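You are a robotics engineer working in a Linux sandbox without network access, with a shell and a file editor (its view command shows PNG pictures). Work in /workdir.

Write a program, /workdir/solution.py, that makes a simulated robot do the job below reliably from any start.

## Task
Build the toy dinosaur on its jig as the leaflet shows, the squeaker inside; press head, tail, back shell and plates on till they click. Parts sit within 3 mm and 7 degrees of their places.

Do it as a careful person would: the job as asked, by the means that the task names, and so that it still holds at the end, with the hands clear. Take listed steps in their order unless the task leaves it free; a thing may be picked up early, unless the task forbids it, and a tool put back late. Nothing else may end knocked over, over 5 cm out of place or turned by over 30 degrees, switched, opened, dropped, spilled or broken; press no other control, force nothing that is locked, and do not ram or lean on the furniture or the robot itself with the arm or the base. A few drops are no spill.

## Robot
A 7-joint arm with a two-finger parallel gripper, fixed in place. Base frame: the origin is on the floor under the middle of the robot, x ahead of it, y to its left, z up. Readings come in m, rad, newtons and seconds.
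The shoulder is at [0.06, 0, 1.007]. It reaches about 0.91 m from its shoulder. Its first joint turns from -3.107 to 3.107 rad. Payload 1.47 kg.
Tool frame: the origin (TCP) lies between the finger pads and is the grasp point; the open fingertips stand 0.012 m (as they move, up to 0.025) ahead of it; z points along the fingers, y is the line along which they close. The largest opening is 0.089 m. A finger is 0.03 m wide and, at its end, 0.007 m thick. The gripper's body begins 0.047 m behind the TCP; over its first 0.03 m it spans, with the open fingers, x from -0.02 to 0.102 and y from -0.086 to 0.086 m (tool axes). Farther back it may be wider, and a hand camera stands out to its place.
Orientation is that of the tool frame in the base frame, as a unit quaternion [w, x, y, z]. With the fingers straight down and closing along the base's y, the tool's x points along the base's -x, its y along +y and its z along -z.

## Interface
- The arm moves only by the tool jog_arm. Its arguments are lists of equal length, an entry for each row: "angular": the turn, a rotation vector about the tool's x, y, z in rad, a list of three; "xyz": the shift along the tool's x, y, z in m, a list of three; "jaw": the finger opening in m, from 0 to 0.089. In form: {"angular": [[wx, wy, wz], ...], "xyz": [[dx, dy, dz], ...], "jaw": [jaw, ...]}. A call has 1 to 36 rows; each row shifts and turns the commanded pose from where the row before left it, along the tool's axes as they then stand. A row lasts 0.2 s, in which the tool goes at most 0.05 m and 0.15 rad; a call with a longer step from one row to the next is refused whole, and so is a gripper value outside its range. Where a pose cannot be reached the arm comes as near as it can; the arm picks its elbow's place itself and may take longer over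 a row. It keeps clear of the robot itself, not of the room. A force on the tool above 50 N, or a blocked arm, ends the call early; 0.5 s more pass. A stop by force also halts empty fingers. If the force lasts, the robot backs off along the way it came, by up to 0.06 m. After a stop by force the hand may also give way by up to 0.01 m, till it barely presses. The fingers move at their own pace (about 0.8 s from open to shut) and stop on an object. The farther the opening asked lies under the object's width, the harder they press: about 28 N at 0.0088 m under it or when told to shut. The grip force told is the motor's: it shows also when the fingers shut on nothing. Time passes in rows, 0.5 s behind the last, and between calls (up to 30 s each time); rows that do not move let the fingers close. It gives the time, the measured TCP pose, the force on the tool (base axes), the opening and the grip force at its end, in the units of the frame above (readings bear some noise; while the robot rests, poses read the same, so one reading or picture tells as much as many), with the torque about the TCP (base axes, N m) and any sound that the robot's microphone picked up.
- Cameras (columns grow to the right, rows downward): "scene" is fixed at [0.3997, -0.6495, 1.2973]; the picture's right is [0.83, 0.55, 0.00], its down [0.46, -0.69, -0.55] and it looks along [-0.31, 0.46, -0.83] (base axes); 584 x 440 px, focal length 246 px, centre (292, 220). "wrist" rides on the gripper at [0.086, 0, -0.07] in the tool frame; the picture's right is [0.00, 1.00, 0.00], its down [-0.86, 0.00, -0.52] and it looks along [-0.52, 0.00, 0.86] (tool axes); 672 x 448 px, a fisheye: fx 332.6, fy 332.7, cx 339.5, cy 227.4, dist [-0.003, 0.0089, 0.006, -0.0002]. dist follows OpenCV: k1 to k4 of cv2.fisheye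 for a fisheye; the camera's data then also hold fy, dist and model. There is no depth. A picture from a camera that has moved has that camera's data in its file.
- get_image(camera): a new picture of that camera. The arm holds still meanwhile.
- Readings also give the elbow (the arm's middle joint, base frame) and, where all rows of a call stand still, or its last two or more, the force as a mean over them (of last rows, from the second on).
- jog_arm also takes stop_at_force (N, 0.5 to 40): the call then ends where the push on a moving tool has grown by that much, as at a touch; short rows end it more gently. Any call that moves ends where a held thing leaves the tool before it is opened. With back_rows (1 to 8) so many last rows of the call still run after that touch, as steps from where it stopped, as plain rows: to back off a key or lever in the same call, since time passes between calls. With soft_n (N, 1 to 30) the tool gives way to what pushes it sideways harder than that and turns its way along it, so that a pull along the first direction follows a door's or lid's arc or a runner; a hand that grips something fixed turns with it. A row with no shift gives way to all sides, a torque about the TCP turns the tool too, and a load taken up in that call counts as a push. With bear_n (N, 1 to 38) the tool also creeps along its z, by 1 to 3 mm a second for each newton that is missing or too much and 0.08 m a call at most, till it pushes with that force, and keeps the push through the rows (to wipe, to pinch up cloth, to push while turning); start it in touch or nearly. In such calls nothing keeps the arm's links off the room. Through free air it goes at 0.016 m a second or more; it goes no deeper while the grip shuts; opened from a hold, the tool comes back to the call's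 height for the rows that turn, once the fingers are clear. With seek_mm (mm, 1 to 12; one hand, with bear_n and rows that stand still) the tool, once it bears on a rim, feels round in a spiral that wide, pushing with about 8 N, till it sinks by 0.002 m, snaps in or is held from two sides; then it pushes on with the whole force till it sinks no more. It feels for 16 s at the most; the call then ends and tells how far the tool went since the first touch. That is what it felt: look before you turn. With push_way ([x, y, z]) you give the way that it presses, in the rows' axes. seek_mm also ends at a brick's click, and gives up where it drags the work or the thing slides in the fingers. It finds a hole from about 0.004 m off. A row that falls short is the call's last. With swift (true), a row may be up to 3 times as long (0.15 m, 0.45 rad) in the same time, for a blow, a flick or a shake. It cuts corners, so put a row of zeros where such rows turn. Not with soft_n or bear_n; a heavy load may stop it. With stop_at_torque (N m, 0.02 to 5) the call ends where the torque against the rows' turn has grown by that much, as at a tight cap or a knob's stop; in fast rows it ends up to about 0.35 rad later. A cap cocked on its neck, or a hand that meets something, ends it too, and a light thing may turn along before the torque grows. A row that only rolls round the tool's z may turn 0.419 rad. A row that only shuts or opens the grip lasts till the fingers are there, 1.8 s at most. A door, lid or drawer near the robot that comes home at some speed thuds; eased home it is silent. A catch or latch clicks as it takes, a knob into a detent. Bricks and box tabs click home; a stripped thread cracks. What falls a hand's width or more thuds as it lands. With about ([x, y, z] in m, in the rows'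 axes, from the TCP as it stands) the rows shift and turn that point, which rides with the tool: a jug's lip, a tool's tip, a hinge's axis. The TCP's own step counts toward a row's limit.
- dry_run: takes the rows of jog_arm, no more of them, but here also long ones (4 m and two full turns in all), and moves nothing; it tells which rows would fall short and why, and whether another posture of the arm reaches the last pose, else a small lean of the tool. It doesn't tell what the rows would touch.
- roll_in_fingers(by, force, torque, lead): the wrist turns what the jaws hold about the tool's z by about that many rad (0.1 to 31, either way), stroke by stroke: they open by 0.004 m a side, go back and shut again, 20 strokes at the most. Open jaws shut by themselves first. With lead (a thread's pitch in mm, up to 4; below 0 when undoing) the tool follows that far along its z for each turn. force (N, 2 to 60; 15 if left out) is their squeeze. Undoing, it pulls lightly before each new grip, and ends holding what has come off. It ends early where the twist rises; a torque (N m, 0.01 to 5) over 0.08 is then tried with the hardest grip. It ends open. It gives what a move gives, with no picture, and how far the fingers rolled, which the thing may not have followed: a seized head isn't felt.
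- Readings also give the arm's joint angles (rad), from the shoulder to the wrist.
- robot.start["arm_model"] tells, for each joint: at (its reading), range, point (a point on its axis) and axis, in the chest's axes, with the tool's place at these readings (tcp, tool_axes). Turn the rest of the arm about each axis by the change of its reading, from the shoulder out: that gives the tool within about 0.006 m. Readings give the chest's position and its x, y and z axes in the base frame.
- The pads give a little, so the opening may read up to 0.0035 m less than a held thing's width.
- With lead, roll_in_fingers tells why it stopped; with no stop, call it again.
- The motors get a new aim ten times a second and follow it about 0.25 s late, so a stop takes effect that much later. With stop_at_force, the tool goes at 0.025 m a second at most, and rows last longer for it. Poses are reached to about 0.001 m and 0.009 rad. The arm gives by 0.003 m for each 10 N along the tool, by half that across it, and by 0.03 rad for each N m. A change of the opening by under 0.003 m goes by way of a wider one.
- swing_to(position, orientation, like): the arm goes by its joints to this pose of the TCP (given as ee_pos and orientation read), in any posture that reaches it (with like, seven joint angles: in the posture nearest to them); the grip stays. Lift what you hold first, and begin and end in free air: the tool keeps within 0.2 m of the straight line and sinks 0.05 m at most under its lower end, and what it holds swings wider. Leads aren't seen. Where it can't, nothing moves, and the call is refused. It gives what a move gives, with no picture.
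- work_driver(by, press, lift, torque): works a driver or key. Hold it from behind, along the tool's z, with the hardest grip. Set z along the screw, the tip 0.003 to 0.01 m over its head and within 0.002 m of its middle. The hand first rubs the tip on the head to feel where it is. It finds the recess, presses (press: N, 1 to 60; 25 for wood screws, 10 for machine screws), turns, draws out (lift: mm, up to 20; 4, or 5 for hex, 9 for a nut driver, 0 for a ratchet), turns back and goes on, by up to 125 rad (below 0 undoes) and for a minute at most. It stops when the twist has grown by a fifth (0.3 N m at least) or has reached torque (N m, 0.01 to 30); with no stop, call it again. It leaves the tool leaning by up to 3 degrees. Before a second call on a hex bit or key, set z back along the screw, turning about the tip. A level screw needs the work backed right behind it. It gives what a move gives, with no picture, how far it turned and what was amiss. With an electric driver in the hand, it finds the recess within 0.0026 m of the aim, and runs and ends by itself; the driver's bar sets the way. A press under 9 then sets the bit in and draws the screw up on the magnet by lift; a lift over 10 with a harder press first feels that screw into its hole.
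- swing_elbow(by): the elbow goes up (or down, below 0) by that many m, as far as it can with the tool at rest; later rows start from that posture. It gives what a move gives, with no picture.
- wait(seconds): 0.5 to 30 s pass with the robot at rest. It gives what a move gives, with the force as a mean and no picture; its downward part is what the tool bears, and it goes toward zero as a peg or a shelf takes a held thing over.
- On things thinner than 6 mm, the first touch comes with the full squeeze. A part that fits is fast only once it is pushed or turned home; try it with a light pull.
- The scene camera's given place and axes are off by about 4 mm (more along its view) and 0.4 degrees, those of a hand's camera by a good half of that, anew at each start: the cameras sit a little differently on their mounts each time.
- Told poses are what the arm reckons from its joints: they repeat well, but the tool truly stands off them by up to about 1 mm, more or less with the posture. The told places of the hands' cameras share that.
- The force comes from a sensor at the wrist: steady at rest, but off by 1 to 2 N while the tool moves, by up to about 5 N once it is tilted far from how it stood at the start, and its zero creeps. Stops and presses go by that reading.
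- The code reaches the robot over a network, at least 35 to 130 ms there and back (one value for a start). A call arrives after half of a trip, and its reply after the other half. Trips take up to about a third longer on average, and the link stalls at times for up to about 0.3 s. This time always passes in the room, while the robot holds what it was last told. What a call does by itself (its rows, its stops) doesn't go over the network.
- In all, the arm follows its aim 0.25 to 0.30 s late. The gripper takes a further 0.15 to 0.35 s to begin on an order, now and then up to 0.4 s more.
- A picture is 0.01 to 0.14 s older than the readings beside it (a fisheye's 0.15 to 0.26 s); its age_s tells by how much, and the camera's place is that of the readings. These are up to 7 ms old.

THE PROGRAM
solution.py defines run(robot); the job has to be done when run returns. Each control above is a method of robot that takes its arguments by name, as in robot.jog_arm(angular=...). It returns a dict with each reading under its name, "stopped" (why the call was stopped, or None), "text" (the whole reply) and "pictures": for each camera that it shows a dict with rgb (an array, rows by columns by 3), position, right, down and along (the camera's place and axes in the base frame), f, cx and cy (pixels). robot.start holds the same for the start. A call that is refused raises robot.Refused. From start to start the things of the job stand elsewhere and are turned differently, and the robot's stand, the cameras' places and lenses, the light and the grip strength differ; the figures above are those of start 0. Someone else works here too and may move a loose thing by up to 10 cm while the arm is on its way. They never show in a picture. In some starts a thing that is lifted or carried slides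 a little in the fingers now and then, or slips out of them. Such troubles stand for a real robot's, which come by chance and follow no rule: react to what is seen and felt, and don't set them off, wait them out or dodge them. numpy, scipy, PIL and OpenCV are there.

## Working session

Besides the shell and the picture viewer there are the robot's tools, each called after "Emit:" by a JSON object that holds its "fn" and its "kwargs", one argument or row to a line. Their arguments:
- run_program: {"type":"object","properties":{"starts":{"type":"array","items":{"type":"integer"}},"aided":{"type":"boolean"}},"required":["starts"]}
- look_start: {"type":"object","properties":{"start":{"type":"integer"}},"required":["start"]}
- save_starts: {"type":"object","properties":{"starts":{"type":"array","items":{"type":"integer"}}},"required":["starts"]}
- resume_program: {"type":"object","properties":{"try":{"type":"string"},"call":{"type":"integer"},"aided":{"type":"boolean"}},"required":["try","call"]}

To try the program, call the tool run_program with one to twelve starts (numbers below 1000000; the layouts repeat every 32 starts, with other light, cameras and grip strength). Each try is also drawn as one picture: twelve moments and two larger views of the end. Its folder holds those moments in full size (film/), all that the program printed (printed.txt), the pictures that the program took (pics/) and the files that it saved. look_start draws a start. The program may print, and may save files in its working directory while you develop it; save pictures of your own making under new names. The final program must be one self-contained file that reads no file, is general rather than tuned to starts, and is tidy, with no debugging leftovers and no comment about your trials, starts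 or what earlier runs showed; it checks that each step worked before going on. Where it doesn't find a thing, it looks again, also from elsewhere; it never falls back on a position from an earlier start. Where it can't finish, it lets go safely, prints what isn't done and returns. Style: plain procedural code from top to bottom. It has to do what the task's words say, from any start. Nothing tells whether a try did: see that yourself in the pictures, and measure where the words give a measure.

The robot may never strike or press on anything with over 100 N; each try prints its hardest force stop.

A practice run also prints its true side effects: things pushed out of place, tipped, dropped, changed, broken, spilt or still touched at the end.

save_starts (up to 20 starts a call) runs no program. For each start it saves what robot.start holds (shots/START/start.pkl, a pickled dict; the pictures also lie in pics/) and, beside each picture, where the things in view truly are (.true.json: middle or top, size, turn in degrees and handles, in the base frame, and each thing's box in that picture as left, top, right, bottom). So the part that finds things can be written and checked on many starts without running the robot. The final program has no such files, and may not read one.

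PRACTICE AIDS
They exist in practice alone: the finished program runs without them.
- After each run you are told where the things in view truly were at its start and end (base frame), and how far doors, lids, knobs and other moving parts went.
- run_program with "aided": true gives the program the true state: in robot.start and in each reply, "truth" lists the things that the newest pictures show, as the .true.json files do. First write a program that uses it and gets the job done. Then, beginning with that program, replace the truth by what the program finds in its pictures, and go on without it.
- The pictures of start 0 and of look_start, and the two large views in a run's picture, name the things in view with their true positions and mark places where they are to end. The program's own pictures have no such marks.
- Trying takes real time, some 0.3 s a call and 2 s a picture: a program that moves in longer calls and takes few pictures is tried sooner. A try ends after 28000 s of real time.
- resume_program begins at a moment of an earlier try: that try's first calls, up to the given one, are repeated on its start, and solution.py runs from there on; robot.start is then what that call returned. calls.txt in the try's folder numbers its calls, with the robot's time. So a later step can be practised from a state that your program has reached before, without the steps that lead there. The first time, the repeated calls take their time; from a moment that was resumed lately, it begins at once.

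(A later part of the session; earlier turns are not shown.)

```bash
cd /workdir; cat runs/015*/printed.txt
```

```text
table [0.68 0.34 0.74] 45.00000000000001 [0.42 0.6 ] [-0.34 -0.7  -0.01  2.56 -0.01  0.58  0.  ]
17 []
jig view True [ 0.4   0.31  0.02  1.97 -0.01  0.87 -0.95] 2.7
jig view True [ 0.35  0.34 -0.    1.93  0.    0.88  0.47] 2.7
jig view True [ 0.35  0.23 -0.03  2.08  0.01  0.83  1.94] 2.3
jig view True [ 0.39 -0.02 -0.05  2.61  0.07  0.2   2.4 ] 2.0
medium red back plate True [-0.21  0.98  0.01  0.9  -0.01  1.25  2.48] 0.0
medium red back plate True [-0.19  0.67 -0.    1.57  0.    0.56  0.  ] 0.34
dinosaur leg True [ 0.09  0.7  -0.    1.49 -0.01  0.6   0.01] 0.35
dinosaur leg True [ 0.07  0.66 -0.01  1.57  0.03  0.56  1.45] 0.35
cream belly shell True [ 1.15  0.4   0.01  1.82 -0.    0.92  1.47] 0.0
cream belly shell True [ 1.17  0.45  0.03  1.74 -0.02  0.95  0.01] 0.0
large red back plate True [ 0.04  0.92 -0.02  0.95  0.02  1.27  1.97] 0.0
large red back plate True [ 0.04  0.58  0.02  1.64 -0.01  0.56  0.01] 0.35
table [ 0.67 -0.24  0.74] -1.4033418597069752e-14 [0.41 0.59] [ 0.43 -0.7   0.    2.56  0.01  0.57 -0.01]
17 []
jig view True [-0.51  0.03 -0.09  2.34  0.01  0.77 -0.95] 2.6
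jig view True [-0.51  0.06 -0.18  2.31  0.02  0.77  0.46] 2.9
jig view True [-0.51 -0.06 -0.21  2.44 -0.02  0.75  1.94] 2.3
jig view True [-0.73 -0.34  0.03  2.93  0.09  0.21  2.37] 2.1
dinosaur leg True [-0.8   0.91 -0.02  1.    0.01  1.23  2.48] 0.0
dinosaur leg True [-0.8   0.62  0.01  1.62 -0.01  0.55  0.01] 0.35
cream belly shell True [ 0.16 -0.43  0.01  2.77  0.01  0.79  0.  ] 0.0
cream belly shell True [ 0.1  -0.5   0.01  2.82  0.    0.81  1.43] 0.0
small red back plate True [-0.83  0.94 -0.    1.31  0.04  0.19  0.45] 0.7
small red back plate True [-0.81  0.93  0.    1.35 -0.09  0.17 -0.9 ] 0.7
dinosaur leg True [-0.79  0.21 -0.02  2.12  0.01  0.81 -0.48] 0.0
dinosaur leg True [-0.79  0.19 -0.07  2.15  0.02  0.81  0.95] 0.0
```

```bash
cd /workdir; ls; cat mk.sh show.sh; wc -l src/*.py dev/*.py; cat src/0_head.py src/a_geom.py
```

```text
__pycache__
dev
mk.sh
pics
runs
shots
show.sh
solution.py
src
start0
truth.py
#!/bin/sh
# usage: mk.sh [dev file ...]  -> solution.py
cd /workdir; cat src/*.py "$@" > solution.py; python3 -m py_compile solution.py && wc -l solution.py
#!/bin/sh
grep -v "^   TEXT\|^swing" runs/$1*/printed.txt | sed 's/stop=stopped in row \([0-9]*\): the force on the tool changed by as much a/stop \1/' | cut -c1-200
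    38 src/0_head.py
    54 src/a_geom.py
   179 src/b_shapes.py
   267 src/c_vision.py
    69 src/d_arm.py
   110 src/e_room.py
   162 src/f_motion.py
    54 src/g_survey.py
    12 src/z_run.py
    67 dev/b_shapes_old.py
   171 dev/c_vision_old.py
    11 dev/e1.py
    24 dev/e2.py
    24 dev/e3.py
    45 dev/f_belly.py
    43 dev/f_belly2.py
    48 dev/f_big.py
    18 dev/f_board.py
    16 dev/f_jig.py
    23 dev/f_small.py
    58 dev/lib0.py
    13 dev/mont.py
    19 dev/t1.py
    13 dev/t2.py
    27 dev/vt.py
   111 dev/x1.py
    23 dev/x2.py
    19 dev/x3.py
    12 dev/x4.py
     6 dev/xb.py
    21 dev/xd.py
    70 dev/xl.py
  1827 total
"""Builds the toy dinosaur on its jig: legs, belly shell, squeaker, head, tail, back shell and five plates.

Everything is found with the wrist camera, by fitting the parts' shapes to the edges in its pictures. Each part is
gripped in a way that suits both where it lies and where it goes, is measured again in the hand, is set in by feel,
and is checked by sight (and by its click) before the next one is fetched.
"""
import cv2
import numpy as np
from scipy import ndimage
from scipy.spatial import ConvexHull
from scipy.spatial.transform import Rotation

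MM = 0.001
UP = np.array([0.0, 0.0, 1.0])

# The toy, in mm. On the jig and on the shells x points to the head.
LEG_SPOTS = ((34.4, 15.7), (34.4, -15.7), (-34.4, 19.2), (-34.4, -19.2))
POST_X = 36.3
RAIL_Y = 58.2
RAIL_SLOTS = (("medium plate", -76.1, 5.45), ("small plate", -38.05, 4.45), ("large plate", 0, 6.45),
              ("small plate", 38.05, 4.45), ("medium plate", 76.1, 5.45))
FLAT_TOPS = {"jig": [(95, 55, 0, 14)], "tray": [(148, 88, 0, 4)], "board": [(100, 85, 0, 6), (95.2, 11.1, RAIL_Y, 18)]}

# The robot.
UPPER_ARM, FOREARM, WRIST_OFFSET, HAND_LENGTH = 0.2977, 0.3512, 0.076, 0.247
UPPER_ARM_BEND, FOREARM_BEND = 0.1773, 0.2225
SHOULDER_HEIGHT = 0.267
WIDE_OPEN = 0.089
SEEN_BOXES = 6
MOUNT_DOUBT = np.array([0.004, 0.004, 0.005, 0.008, 0.008, 0.008])
VIEW_DOUBT = 0.3 * MM

# Maps of the room.
CELL, MAP_CELLS = 0.005, 520

state = {}


# ---------------------------------------------------------------- geometry

def unit(v):
    return v / np.maximum(np.linalg.norm(v, axis=-1, keepdims=True), 1e-12)


def wrap(angle):
    return (angle + np.pi) % (2 * np.pi) - np.pi


def turn(vector):
    return Rotation.from_rotvec(vector).as_matrix()


def turn_vector(R):
    return Rotation.from_matrix(R[:3, :3]).as_rotvec()


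def pose(place=(0, 0, 0), R=np.eye(3)):
    T = np.eye(4)
    T[:3, :3], T[:3, 3] = R, place
    return T


def flat_pose(x, y, z, yaw=0.0):
    return pose((x, y, z), turn(UP * yaw))


def inverse(T):
    return pose(-T[:3, :3].T @ T[:3, 3], T[:3, :3].T)


def carry(T, points):
    return np.asarray(points) @ T[:3, :3].T + T[:3, 3]


def shifted(T, by):
    return pose(T[:3, 3] + by, T[:3, :3])


def heading(T):
    return np.arctan2(T[1, 0], T[0, 0])


def lean(T):
    return np.arccos(np.clip(T[2, 2], -1, 1))


def shortest_turn(a, b):
    """The rotation vector that takes direction a to direction b."""
    axis = np.cross(a, b)
    return unit(axis) * np.arctan2(np.linalg.norm(axis), np.dot(a, b))
```

```bash
cd /workdir; cat src/b_shapes.py
```

```text
# ---------------------------------------------------------------- shapes of the parts (built in mm, kept in m)

def loft(sections, caps=(True, True)):
    """A solid skinned over closed sections with equal numbers of corners."""
    sections = np.asarray(sections, float)
    count, n = sections.shape[:2]
    points, faces = list(sections.reshape(-1, 3)), []
    for i in range(count - 1):
        for j in range(n):
            a, b = i * n + j, i * n + (j + 1) % n
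            faces += [(a, b, b + n), (a, b + n, a + n)]
    if caps[0]:
        faces += [(len(points), (j + 1) % n, j) for j in range(n)]
        points.append(sections[0].mean(0))
    if caps[1]:
        faces += [(len(points), (count - 1) * n + j, (count - 1) * n + (j + 1) % n) for j in range(n)]
        points.append(sections[-1].mean(0))
    return np.array(points), np.array(faces)


def oval(a, b, z, x=0.0, y=0.0, n=24, power=2.0):
    t = (np.arange(n) + 0.5) * 2 * np.pi / n
    c, s = np.cos(t), np.sin(t)
    grow = 1 + np.pi ** 2 / (3 * n ** 2)
    return np.column_stack([x + grow * a * np.sign(c) * np.abs(c) ** (2 / power),
                            y + grow * b * np.sign(s) * np.abs(s) ** (2 / power), np.full(n, z)])


def oblong(a, b, z, x=0.0, y=0.0):
    return np.array([[x + a, y - b, z], [x + a, y + b, z], [x - a, y + b, z], [x - a, y - b, z]], float)


def turned(profile, x=0.0, y=0.0, n=24, caps=(True, True)):
    return loft([oval(r, r, z, x, y, n) for r, z in profile], caps)


def tube(stations, power):
    """A solid along x from stations of (x, half width, lowest z, highest z)."""
    return loft([oval(w, (high - low) / 2, x, 0, (high + low) / 2, 20, power)[:, [2, 0, 1]]
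                 for x, w, low, high in stations])


def block(a, b, low, high, x=0.0, y=0.0):
    return loft([oblong(a, b, low, x, y), oblong(a, b, high, x, y)])


def surface_points(triangles, spacing):
    found = []
    for a, b, c in triangles:
        m, n = (int(np.ceil(np.linalg.norm(side) / (0.7 * spacing))) + 1 for side in (b - a, c - a))
        u, v = np.meshgrid(np.linspace(0, 1, max(m, n)), np.linspace(0, 1, max(m, n)))
        inside = u + v <= 1.0001
        found.append(a + u[inside, None] * (b - a) + v[inside, None] * (c - a))
    found = np.concatenate(found)
    return found[np.unique(np.round(found / spacing), axis=0, return_index=True)[1]]


def make_shape(colour, solids, marks=(), blinds=(), crease=1.2, spacing=2.0):
    """Joins solids, marks (closed lines on an upward face) and blinds (solids that only hide) into one shape."""
    points, edges, sides, triangles = [], [], [], []
    for corners, faces in solids:
        base = len(points)
        points += list(corners)
        triangles.append(corners[faces])
        a, b, c = triangles[-1].transpose(1, 0, 2)
        owners = {}
        for face, normal in zip(faces + base, unit(np.cross(b - a, c - a))):
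            for edge in zip(face, np.roll(face, 1)):
                owners.setdefault(tuple(sorted(edge)), []).append(normal)
        edges += [edge for edge, pair in owners.items() if len(pair) == 2]
        sides += [pair for pair in owners.values() if len(pair) == 2]
    sharp = [np.dot(*pair) < np.cos(crease) for pair in sides]
    for line in marks:
        base = len(points)
        points += list(np.asarray(line, float))
        edges += [(base + j, base + (j + 1) % len(line)) for j in range(len(line))]
        sides += [[UP, UP]] * len(line)
        sharp += [True] * len(line)
    triangles = np.concatenate(triangles + [corners[faces] for corners, faces in blinds])
    points, skin = np.array(points) * MM, surface_points(triangles, spacing) * MM
    low, high = points.min(0), points.max(0)
    axis = np.argmax(high - low)
    cuts = np.linspace(low[axis], high[axis], 4)
    slabs = [skin[(skin[:, axis] > a - spacing * MM) & (skin[:, axis] < b + spacing * MM)] for a, b in zip(cuts, cuts[1:])]
    return {"colour": colour, "points": points, "edges": np.array(edges), "sides": np.array(sides),
            "sharp": np.array(sharp), "triangles": triangles * MM, "skin": skin, "middle": (low + high) / 2,
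            "radius": np.linalg.norm(high - low) / 2, "slabs": [slab[ConvexHull(slab).vertices] for slab in slabs]}


def jig_shape():
    rings = [turned([(15.35, 14), (15.35, 20), (15, 20), (12.65, 18.6), (12.65, 14)], x, y, 28, (False, False))
             for x, y in LEG_SPOTS]
    marks = [oval(r, r, 14.05, x, y, 28) for x, y in LEG_SPOTS for r in (15.5, 12.5)]
    marks.append([(72.7, 5.1, 14.1), (80.7, 0, 14.1), (72.7, -5.1, 14.1)])
    return make_shape(None, [block(95, 55, 0, 14)] + rings, marks, spacing=3)


def belly_wall(side):
    """One of the two walls between the belly shell's hollow and its outside."""
    sections = []
    for z, a, b in ((22, 60.65, 29.2), (27.3, 63, 29.7), (32.7, 63.95, 29.75), (38, 64.5, 29.8)):
        t = np.linspace(np.arcsin((10 / b) ** 1.4), np.pi - np.arcsin((8.5 / b) ** 1.4), 21)
        line = np.column_stack([a * np.sign(np.cos(t)) * np.abs(np.cos(t)) ** (1 / 1.4), b * np.sin(t) ** (1 / 1.4)])
        line = np.vstack([line, [(-48.2, 8.5), (-48.2, 20), (48.2, 20), (48.2, 10)]])
        sections.append(np.column_stack([line * [1, side], np.full(25, z)])[::side])
    points, faces = loft(sections, (False, False))
    top = np.array([(24, 0, 23), (23, 10, 22), (22, 20, 21)] + [(23 - (i >= 10), i, i + 1) for i in range(20)])
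    return points, np.vstack([faces, 75 + (top if side > 0 else (24 - top)[:, ::-1])])


def belly_shape():
    hull = [oval(a, b, z, n=40, power=2.8) for z, a, b in ((8.3, 49.1, 22), (13, 54.7, 26.6), (17, 58.2, 27.85), (22, 60.65, 29.2))]
    solids = [loft(hull, (True, False)), belly_wall(1), belly_wall(-1),
              turned([(15.55, 22), (15.55, 26.85), (13.25, 25), (13.25, 22)], caps=(False, False))]
    solids += [turned([(r, 22), (r, 33), (r - 1, 35.9)], x, 0, 12, (False, True)) for x, r in ((POST_X, 3.4), (-POST_X, 4.5))]
    solids += [turned([(2.9, 0), (4, 1.4), (4, 10)], x, y, 10, (True, False)) for x, y in LEG_SPOTS]
    floor = loft([oval(60, 29, z, power=2.8) for z in (21.8, 21.9)], (False, True))
    return make_shape("cream", solids, [[(19.2, 5, 22.2), (27.1, 0, 22.2), (19.2, -5, 22.2)]], [floor], spacing=2.5)


def back_shape():
    dome = ((6, 64.4, 29.75), (12.4, 64.05, 29.8), (18.8, 62.4, 28.8), (25.2, 59.2, 27.05), (30.5, 54.2, 24.05),
            (34.7, 48, 20.25), (37.9, 42.3, 16), (40.5, 31, 12), (42, 18.3, 6), (42.3, 12, 2))
    marks = [[(s * (x - a), -2.65, inner), (s * (x + a), -2.65, outer), (s * (x + a), 2.65, outer), (s * (x - a), 2.65, inner)]
             for x, a, inner, outer, signs in ((0, 6.3, 42.2, 42.2, (1,)), (23.1, 5.2, 41.9, 41.2, (1, -1)),
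                                               (44.3, 4.2, 38.9, 34.8, (1, -1))) for s in signs]
    lip = block(40, 19.5, 0, 6)
    return make_shape("teal", [loft([oval(a, b, z, n=40, power=2.76) for z, a, b in dome])], marks, [lip], spacing=2.5)


def hub(bore):
    return turned([(bore, 0), (9.55, 0), (9.55, 15), (bore, 15), (bore, 0)], caps=(False, False))


def head_shape():
    stations = ((7, 5.7, 0.4, 14.1), (12, 8.2, 0, 14.8), (22, 9.15, 0, 14.8), (32, 9.4, 0, 15.9), (40, 10.4, 0, 21.3),
                (48, 12.65, 0, 26.5), (52.7, 13.7, 0, 29.9), (66, 13.25, 0, 26), (74, 11.1, 0.9, 20.3),
                (80, 8.75, 1.6, 15.7), (82.9, 5.7, 2.9, 12.7))
    return make_shape("teal", [hub(3.5), tube(stations, 2.9)], crease=1.3)


def tail_shape():
    stations = ((7, 5.5, 0, 13.7), (12, 7.4, 0.2, 14.45), (25, 7.7, 0.5, 14.5), (40, 7.5, 0.8, 14.85), (50, 7.15, 2, 15.8),
                (60, 6.1, 4.6, 17.1), (70, 4.8, 9.7, 19.5), (80, 2.2, 15.6, 24), (88.3, 1, 20, 26))
    spikes = []
    for foot, point in (((62.8, 3.2, 16.6), (64.8, 8.7, 25.5)), ((74.5, 2.6, 19.8), (77, 8.7, 29.5))):
        for side in (1, -1):
            a, b = np.multiply(foot, [1, side, 1]), np.multiply(point, [1, side, 1])
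            corners, faces = turned([(2.3, 0), (0.7, np.linalg.norm(b - a))], n=8)
            spikes.append((corners @ turn(shortest_turn(UP, unit(b - a))).T + a, faces))
    return make_shape("teal", [hub(4.5), tube(stations, 3.0)], blinds=spikes, crease=1.3)


def plate_shape(tab, foot, width, height):
    blade = height - 10
    levels = ((tab - 1.4, 1.1, 0), (tab, 2.5, 1.5), (tab, 2.5, 10.1), (foot, 4.9, 10.1), (width, 4.9, 10 + 0.4 * blade),
              (0.74 * width, 4.35, 10 + 0.66 * blade), (0.85, 1.3, height))
    return make_shape("red", [loft([oblong(*level) for level in levels])], crease=0.5, spacing=1.5)


def build_shapes():
    leg = ((11, 0), (11.95, 1.5), (11.9, 8), (11.2, 14), (10.85, 20), (11.05, 28), (5.7, 28), (4.1, 26.3), (4.1, 14))
    squeaker = turned([(12.1, 0), (13.05, 1), (13.05, 23.9), (12, 25)], n=28)
    rim = [oval(a, b, z, n=56, power=14) for a, b, z in ((148, 88, 0), (155, 95, 14), (149, 89, 14), (141, 81, 4))]
    slots = [oblong(a, 2.95, 18.05, x, RAIL_Y) for kind, x, a in RAIL_SLOTS]
    sheet = loft([oblong(211, 1.5, 0), oblong(211, 1.5, 262, 0, 151)])
    strut = loft([oblong(211, 90, 0, 0, 103), oblong(211, 1, 250, 0, 150)])
    return {
        "jig": jig_shape(), "belly": belly_shape(), "back": back_shape(), "head": head_shape(), "tail": tail_shape(),
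        "leg": make_shape("teal", [turned(leg, n=28)], crease=0.6),
        "squeaker": make_shape(None, [squeaker], [oval(9.55, 9.55, 25.15), oval(2.3, 2.3, 25.15, n=12)], crease=1.3),
        "small plate": plate_shape(4, 4.7, 7.9, 29), "medium plate": plate_shape(5, 6, 9.6, 36),
        "large plate": plate_shape(6, 6.9, 11.1, 43),
        "tray": make_shape("yellow", [loft(rim)], crease=3, spacing=4),
        "board": make_shape(None, [block(100, 85, 0, 6), block(95.2, 11.1, 6.1, 18, 0, RAIL_Y)], slots, spacing=4),
        "leaflet": make_shape(None, [sheet], blinds=[strut], spacing=12),
    }
```

```bash
cd /workdir; cat src/c_vision.py src/d_arm.py
```

```text
# ---------------------------------------------------------------- pictures

def project(view, points):
    """Pixels of points given in the fisheye camera's own frame."""
    radial = np.hypot(points[..., 0], points[..., 1]) + 1e-12
    t = np.arctan2(radial, points[..., 2])
    k = view["dist"]
    bent = t * (1 + t ** 2 * (k[0] + t ** 2 * (k[1] + t ** 2 * (k[2] + t ** 2 * k[3]))))
    return points[..., :2] * (bent / radial)[..., None] * view["focal"] + view["centre"]


def camera_of(view):
    return view["told"] @ state["mount_fix"]


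def pixels(view, points):
    return project(view, carry(inverse(camera_of(view)), points))


def sight_lines(view, uv):
    """Base-frame directions of the rays through these pixels."""
    xy = (np.asarray(uv, float) - view["centre"]) / view["focal"]
    bent = np.linalg.norm(xy, axis=-1, keepdims=True) + 1e-12
    k, t = view["dist"], bent
    for _ in range(6):
        t = bent / (1 + t ** 2 * (k[0] + t ** 2 * (k[1] + t ** 2 * (k[2] + t ** 2 * k[3]))))
    return np.concatenate([xy / bent * np.sin(t), np.cos(t)], -1) @ camera_of(view)[:3, :3].T


def at_height(view, uv, z):
    rays, eye = sight_lines(view, uv), camera_of(view)[:3, 3]
    return eye + rays * ((z - eye[2]) / np.minimum(rays[..., 2:], -1e-3))


def sample(image, uv):
    flat = np.asarray(uv, np.float32).reshape(-1, 2)
    padded = np.zeros((-(-len(flat) // 256) * 256 + 256, 2), np.float32)
    padded[:len(flat)] = flat
    values = cv2.remap(image, padded.reshape(-1, 256, 2), None, cv2.INTER_LINEAR)
    return values.reshape((-1,) + image.shape[2:])[:len(flat)].reshape(uv.shape[:-1] + image.shape[2:])


def ramp(x, low, high):
    return np.clip((x - low) / (high - low), 0, 1).astype(np.float32)


def log_colours(rgb, blur):
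    logs = np.log(cv2.GaussianBlur(rgb.astype(np.float32), (0, 0), blur) + 6)
    return logs[..., 0] - logs[..., 1], logs[..., 2] - logs[..., 1], logs[..., 1]


def mat_colour(rgb):
    """The commonest greenish colour of a picture: that of the table mat."""
    red, blue, level = log_colours(rgb, 2.0)
    green = (red + blue < -0.22) & (red < -0.03) & (blue < 0.03) & (level > 3.9)
    if green.mean() < 0.03:
        return None
    counts, a, b = np.histogram2d(red[green], blue[green], 50, [[-0.9, 0.1], [-0.9, 0.1]])
    i, j = np.unravel_index(cv2.GaussianBlur(counts, (0, 0), 1.0).argmax(), counts.shape)
    near = green & (np.hypot(red - a[i] - 0.01, blue - b[j] - 0.01) < 0.06)
    return np.array([np.median(red[near]), np.median(blue[near]), np.median(level[near])])


def colour_maps(rgb, mat):
    """How much each pixel looks like each material, judged against the mat's colour."""
    red, blue, level = log_colours(rgb, 0.8)
    red, blue, level = red - mat[0], blue - mat[1], level - mat[2]
    lit = ramp(level, -1.7, -1.2)
    return {
        "red": ramp(red, 0.55, 0.85) * ramp(blue, -0.55, -0.35),
        "teal": ramp(0.8 * blue - 0.6 * red, 0.07, 0.17) * ramp(-red, -0.08, 0.02) * lit,
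        "yellow": ramp(-blue, 0.12, 0.35) * ramp(red, 0.1, 0.25) * ramp(-red - 0.9 * blue, -0.4, -0.2),
        "black": ramp(-level, 0.45, 0.8) * ramp(red, 0.03, 0.13) * ramp(-red, -0.6, -0.45),
        "pale": ramp(red, 0.08, 0.16) * ramp(-red, -0.6, -0.45) * ramp(level, -0.6, -0.3) * ramp(blue, -0.3, -0.15),
        "cream": ramp(red, 0.13, 0.2) * ramp(-red, -0.55, -0.45) * ramp(-blue, -0.12, -0.06) * ramp(blue, -0.3, -0.2) * lit,
        "mat": ramp(-np.hypot(red, blue), -0.13, -0.07) * lit,
    }


def open_pixels(view):
    """1 where the picture shows the room, 0 on the hand and outside the lens's circle."""
    height, width = view["rgb"].shape[:2]
    mask = np.zeros((height, width), np.uint8)
    cv2.circle(mask, tuple(int(c) for c in view["centre"]), int(1.03 * view["focal"][0]), 1, -1)
    cv2.rectangle(mask, (0, 0), (width - 1, height - 1), 0, 3)
    for low, high in hand_boxes(view["gap"], 1 * MM if state["calibrated"] else 3.5 * MM)[:SEEN_BOXES]:
        steps = np.stack(np.meshgrid(*np.linspace(low, high, 4).T), -1).reshape(-1, 3)
        for side in (1, -1):
            uv = pixels(view, carry(view["tool"], steps * [1, side, 1]))
            cv2.fillConvexPoly(mask, cv2.convexHull(uv.astype(np.int32)), 0)
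    return mask.astype(np.float32)


def told_camera(picture):
    axes = np.column_stack([picture["right"], picture["down"], picture["along"]])
    return pose(picture["position"], Rotation.from_matrix(axes).as_matrix())


def make_view(picture, tool, gap):
    rgb = picture["rgb"]
    view = {"told": told_camera(picture), "tool": tool, "gap": gap,
            "focal": np.array([picture["f"], picture["fy"]]), "dist": picture["dist"],
            "centre": np.array([picture["cx"], picture["cy"]]), "rgb": rgb}
    seen = mat_colour(rgb)
    if seen is not None and (state.get("mat") is None or np.linalg.norm(seen[:2] - state["mat"][:2]) < 0.1):
        view["mat"] = seen
    else:
        view["mat"] = state["mat"]
    view["maps"] = colour_maps(rgb, view["mat"])
    smooth = cv2.GaussianBlur(rgb.astype(np.float32), (0, 0), 0.6)
    luma = smooth @ np.float32([0.3, 0.59, 0.11])
    view["tones"] = np.dstack([luma, 1.5 * (smooth[..., 0] - luma), 1.5 * (smooth[..., 2] - luma)])
    view["open"] = open_pixels(view)
    return view


# ---------------------------------------------------------------- fitting shapes to the edges in pictures

def hidden(points, eye, triangles, slack=0.8 * MM):
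    """Which points have one of the triangles between them and the eye."""
    a, b, c = (triangles - eye).transpose(1, 0, 2)
    planes = np.stack([np.cross(b, c), np.cross(c, a), np.cross(a, b)])
    volume = np.einsum("ij,ij->i", a, planes[0])
    facing = volume < -1e-14
    planes = (planes[:, facing] / volume[facing, None]).astype(np.float32)
    rays = (points - eye).astype(np.float32)
    u, v, w = planes @ rays.T
    nearer = u + v + w > 1 + slack / np.linalg.norm(rays, axis=1)
    return ((np.minimum(np.minimum(u, v), w) > 1e-6) & nearer).any(0)


def behind_hand(view, points):
    into = inverse(view["tool"])
    eye = carry(into, camera_of(view)[:3, 3])
    rays = carry(into, points) - eye
    rays[:, 1] = np.abs(rays[:, 1] + eye[1]) - np.sign(rays[:, 1] + eye[1]) * eye[1]
    eyes = np.tile(eye, (len(rays), 1))
    eyes[:, 1] *= np.sign(carry(into, points)[:, 1])
    boxes = hand_boxes(view["gap"], 0.7 * MM if state["calibrated"] else 3.5 * MM)[:SEEN_BOXES]
    crossings = (boxes[:, :, None] - eyes) / np.where(np.abs(rays) < 1e-9, 1e-9, rays)
    enter, leave = crossings.min(1).max(2), crossings.max(1).min(2)
    return ((enter < leave) & (enter < 1) & (leave > 0)).any(0)


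def contour(shape, T, view, screens=(), spacing=2.5, most=450):
    """Points along the visible edges of a shape, with their pixels and outward normals in the picture."""
    eye = carry(inverse(T), camera_of(view)[:3, 3])
    ends = shape["points"][shape["edges"]]
    facing = np.einsum("ijk,ik->ij", shape["sides"], unit(eye - ends.mean(1)))
    outline = facing[:, 0] * facing[:, 1] < 0
    index = np.flatnonzero(outline | (shape["sharp"] & (facing.max(1) > 0.15)))
    uv = pixels(view, carry(T, ends[index]))
    run = np.concatenate([[0], np.cumsum(np.minimum(np.linalg.norm(uv[:, 1] - uv[:, 0], axis=1), 400))])
    marks = np.arange(spacing / 2, run[-1], max(spacing, run[-1] / most))
    slot = np.searchsorted(run, marks) - 1
    edge, share = index[slot], (marks - run[slot]) / (run[slot + 1] - run[slot])
    points = ends[edge, 0] + share[:, None] * (ends[edge, 1] - ends[edge, 0])
    along = unit(ends[edge, 1] - ends[edge, 0])
    out = unit(np.cross(along, points - eye))
    out *= np.where(np.einsum("ij,ij->i", out, shape["sides"][edge].sum(1)) < 0, -1, 1)[:, None]
    placed = carry(T, points)
    uv = pixels(view, placed)
    normal = unit(pixels(view, carry(T, points + 1e-4 * along)) - uv)[:, ::-1] * [1, -1]
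    aside = pixels(view, carry(T, points + 1e-4 * out)) - uv
    normal *= np.where(np.einsum("ij,ij->i", normal, aside) < 0, -1, 1)[:, None]
    size = np.array(view["rgb"].shape[1::-1])
    keep = np.all((uv > 6) & (uv < size - 7), 1) & (np.linalg.norm(uv - view["centre"], axis=1) < view["focal"][0])
    keep[keep] = ~behind_hand(view, placed[keep])
    keep[keep] = ~hidden(points[keep] + 0.1 * MM * out[keep], eye, shape["triangles"])
    for other, other_T in screens:
        into = inverse(other_T)
        from_eye, middle = carry(into @ T, eye), other["middle"]
        seen = carry(into, placed)
        near = keep & (np.linalg.norm(np.cross(unit(seen - from_eye), middle - from_eye), axis=1) < other["radius"])
        if near.any():
            keep[near] = ~hidden(seen[near], from_eye, other["triangles"], 0.3 * MM)
    return {"points": placed[keep], "uv": uv[keep], "normal": normal[keep], "outline": outline[edge[keep]],
            "colour": shape["colour"], "length": keep.sum() * max(spacing, run[-1] / most)}


def edge_scores(view, line, reach):
    """How well each step along each contour point's normal looks like the shape's edge."""
    steps = np.arange(-reach - 3, reach + 3.01, 0.5)
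    spots = line["uv"][:, None] + steps[:, None] * line["normal"][:, None]
    tangent = (line["normal"][:, ::-1] * [1, -1])[:, None]
    tones = sum(sample(view["tones"], spots + k * tangent) for k in (-1, 0, 1)) / 3
    slope = np.linalg.norm(tones[:, 2:] - tones[:, :-2], axis=2)[:, 5:-5]
    scaled = slope / (tones[:, 6:-6, 0] + 40)
    score = scaled ** 2 / (scaled ** 2 + 0.035 ** 2)
    if line["colour"] in ("teal", "red"):
        match = sample(view["maps"][line["colour"]], spots)
        inner, outer = (match[:, :-12] + match[:, 2:-10]) / 2, (match[:, 12:] + match[:, 10:-2]) / 2
        score = score * np.where(line["outline"][:, None], (0.3 + 0.7 * inner) * (1 - 0.5 * outer), 0.8)
    return steps[6:-6], slope, score


def match_edges(view, line, width):
    """For each contour point, how far along its normal the likeliest edge lies, and a weight."""
    steps, slope, score = edge_scores(view, line, np.ceil(2.2 * width + 1))
    peak = (slope[:, 1:-1] >= slope[:, :-2]) & (slope[:, 1:-1] > slope[:, 2:])
    liking = peak * score[:, 1:-1] * np.exp(-0.5 * (steps[1:-1] / width) ** 2)
    best, rows = liking.argmax(1) + 1, np.arange(len(slope))
    a, b, c = slope[rows, best - 1], slope[rows, best], slope[rows, best + 1]
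    offset = steps[best] + 0.25 * np.clip((c - a) / np.maximum(2 * b - a - c, 1e-6), -1, 1)
    return offset, score[rows, best] * (liking.max(1) > 0)


def pixel_rates(view, line, pivot):
    """How the contour points move along their normals for shifts along, and turns about, the pivot frame's axes."""
    by_place = np.column_stack([np.einsum("ij,ij->i", pixels(view, line["points"] + 1e-5 * axis) - line["uv"], line["normal"])
                                for axis in np.eye(3)]) / 1e-5
    by_turn = np.cross(line["points"] - pivot[:3, 3], by_place)
    return np.hstack([by_place @ pivot[:3, :3], by_turn @ pivot[:3, :3]])


def nudge(pivot, x):
    """The base-frame motion that shifts by x[:3] and turns by x[3:] in the pivot frame."""
    return pivot @ pose(x[:3], turn(x[3:6])) @ inverse(pivot)


def fit(members, views, spread, axes=np.eye(3), widths=(4, 2.5, 1.5, 1, 1), screens=(), start=None, calibrate=False):
    """Moves a rigid group of (shape, pose) onto the edges in the views.

    spread is the doubt in the given pose: three shifts and three turns along the axes. Each view may be off by a
    little on its own; with calibrate the camera's mount is corrected too. Returns the motion and the share of the
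    contour that lies on an edge.
    """
    pivot = pose(carry(members[0][1], members[0][0]["middle"]), axes)
    doubt = np.concatenate([spread, MOUNT_DOUBT if calibrate else np.full(6, 1e-9), np.full(3 * len(views), VIEW_DOUBT)])
    x, mount, quality = np.zeros(len(doubt)), state["mount_fix"], 0.0
    if start is not None:
        begun = inverse(pivot) @ start @ pivot
        x[:6] = np.concatenate([begun[:3, 3], turn_vector(begun)])
    for width in widths:
        rates, offsets, weights, shares = [], [], [], []
        for k, view in enumerate(views):
            motion = shifted(nudge(pivot, x), x[12 + 3 * k:15 + 3 * k])
            placed = [(shape, motion @ T) for shape, T in members]
            lines = [contour(shape, T, view, placed[:i] + placed[i + 1:] + list(screens)) for i, (shape, T) in enumerate(placed)]
            count = sum(len(line["uv"]) for line in lines)
            for line in (line for line in lines if len(line["uv"])):
                offset, weight = match_edges(view, line, width)
                rate = np.zeros((len(offset), len(x)))
                rate[:, :6] = pixel_rates(view, line, pose(carry(motion, pivot[:3, 3]), axes))
                rate[:, 12 + 3 * k:15 + 3 * k] = rate[:, :3] @ axes.T
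                if calibrate:
                    rate[:, 6:12] = -pixel_rates(view, line, camera_of(view))
                rates.append(rate)
                offsets.append(offset)
                weights.append(weight)
                shares.append(np.full(len(offset), min(1, 40 / count)))
        if sum(map(len, offsets)) < 12:
            return np.eye(4), 0.0
        rate, offset, weight, share = (np.concatenate(v) for v in (rates, offsets, weights, shares))
        step, scaled = np.zeros(len(x)), rate * doubt
        for _ in range(5):
            miss = offset - rate @ step
            trust = weight * share / (1 + (miss / (0.45 * width)) ** 2) / (0.15 + 0.1 * width) ** 2
            step = doubt * np.linalg.solve(scaled.T @ (scaled * trust[:, None]) + np.eye(len(x)),
                                           scaled.T @ (trust * offset) - x / doubt)
        x += step
        quality = np.mean(ramp(weight, 0.1, 0.35) * np.exp(-0.5 * ((offset - rate @ step) / 0.7) ** 2))
        if calibrate:
            state["mount_fix"] = mount @ pose(x[6:9], turn(x[9:12]))
    return nudge(pivot, x), quality


# ---------------------------------------------------------------- the arm's and the hand's shape

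def tip_reach(gap):
    """How far the fingertips stand ahead of the TCP at this opening."""
    return np.sqrt(0.055 ** 2 - (gap / 2 - 0.009) ** 2) - 0.0297


def hand_boxes(gap, grow=0.0):
    """Boxes (lowest and highest corner, tool frame) round the half of the hand with y above 0."""
    y, z = gap / 2 / MM, tip_reach(gap) / MM
    boxes = np.array([
        [(-15, y, z - 40), (15, y + 7, z)],
        [(-11, y + 7, z - 42), (11, y + 14, z - 7)],
        [(-15, y + 2, z - 56), (15, y + 19, z - 38)],
        [(-11, y + 12, z - 70), (11, y + 35, z - 47)],
        [(-15, min(y + 2, y / 2 + 8), -60), (15, max(y + 14, 26), z - 50)],
        [(-20, -1, -77), (20, 52, -47)],
        [(-31, -1, -105), (31, 54, -77)],
        [(-39, -1, -150), (39, 54, -105)],
        [(-14, 40, -100), (14, y + 42, z - 55)],
        [(70, -1, -102), (114, 18, -60)],
        [(30, -1, -140), (100, 8, -85)],
        [(-47, -1, -300), (47, 58, -150)]]) * MM
    return boxes + grow * np.array([[-1], [1]])


def arm_at(joints):
    """The tool's pose, the elbow and the wrist for these joint angles."""
    model = state["arm"]
    T, places = pose(state["chest"]), []
    for angle, point, axis in zip(joints - model["at"], model["point"], model["axis"]):
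        places.append(carry(T, point))
        R = turn(unit(axis) * angle)
        T = T @ pose(point - R @ point, R)
    return T @ pose(model["tcp"], model["tool_axes"].T), places[3], places[5]


def postures(T):
    """The elbow-up postures that reach a tool pose, each as joint angles, elbow, wrist and the reach to spare."""
    x, y, z = T[:3, :3].T
    angles = np.arange(-3.05, 3.06, 0.1)

    def solve(roll):
        offset = np.cos(roll)[:, None] * x - np.sin(roll)[:, None] * y
        wrist = T[:3, 3] - HAND_LENGTH * z - WRIST_OFFSET * offset - state["shoulder"]
        span = np.linalg.norm(wrist, axis=1)
        rise, out = np.arcsin(wrist[:, 2] / span), unit(wrist * [1, 1, 0])
        upper = rise + np.arccos(np.clip((UPPER_ARM ** 2 + span ** 2 - FOREARM ** 2) / (2 * UPPER_ARM * span), -1, 1))
        fore = rise - np.arccos(np.clip((FOREARM ** 2 + span ** 2 - UPPER_ARM ** 2) / (2 * FOREARM * span), -1, 1)) - FOREARM_BEND
        return wrist, span, out, upper, fore, np.cos(fore)[:, None] * out + np.sin(fore)[:, None] * UP, offset

    *_, forearm, offset = solve(angles)
    skew = np.einsum("ij,ij->i", forearm, np.cross(z, offset))
    at = np.flatnonzero(skew[:-1] * skew[1:] < 0)
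    rolls = angles[at] + 0.1 * skew[at] / (skew[at] - skew[at + 1])
    found = []
    for roll, wrist, span, out, upper, fore, forearm, offset in zip(rolls, *solve(rolls)):
        level, hinge = np.cross(UP, out), np.cross(offset, z)
        lift = np.pi / 2 - upper - UPPER_ARM_BEND
        joints = np.array([np.arctan2(out[1], out[0]), lift, 0, np.pi / 2 - lift - fore,
                           np.arctan2(np.cross(level, hinge) @ forearm, level @ hinge),
                           np.arctan2(forearm @ offset, forearm @ z), roll])
        low, high = state["arm"]["range"].T
        if span < UPPER_ARM + FOREARM and np.all((joints > low + 0.05) & (joints < high - 0.05)):
            elbow = state["shoulder"] + UPPER_ARM * (np.cos(upper) * out + np.sin(upper) * UP)
            found.append({"joints": joints, "elbow": elbow, "wrist": wrist + state["shoulder"], "spare": UPPER_ARM + FOREARM - span})
    return found
```

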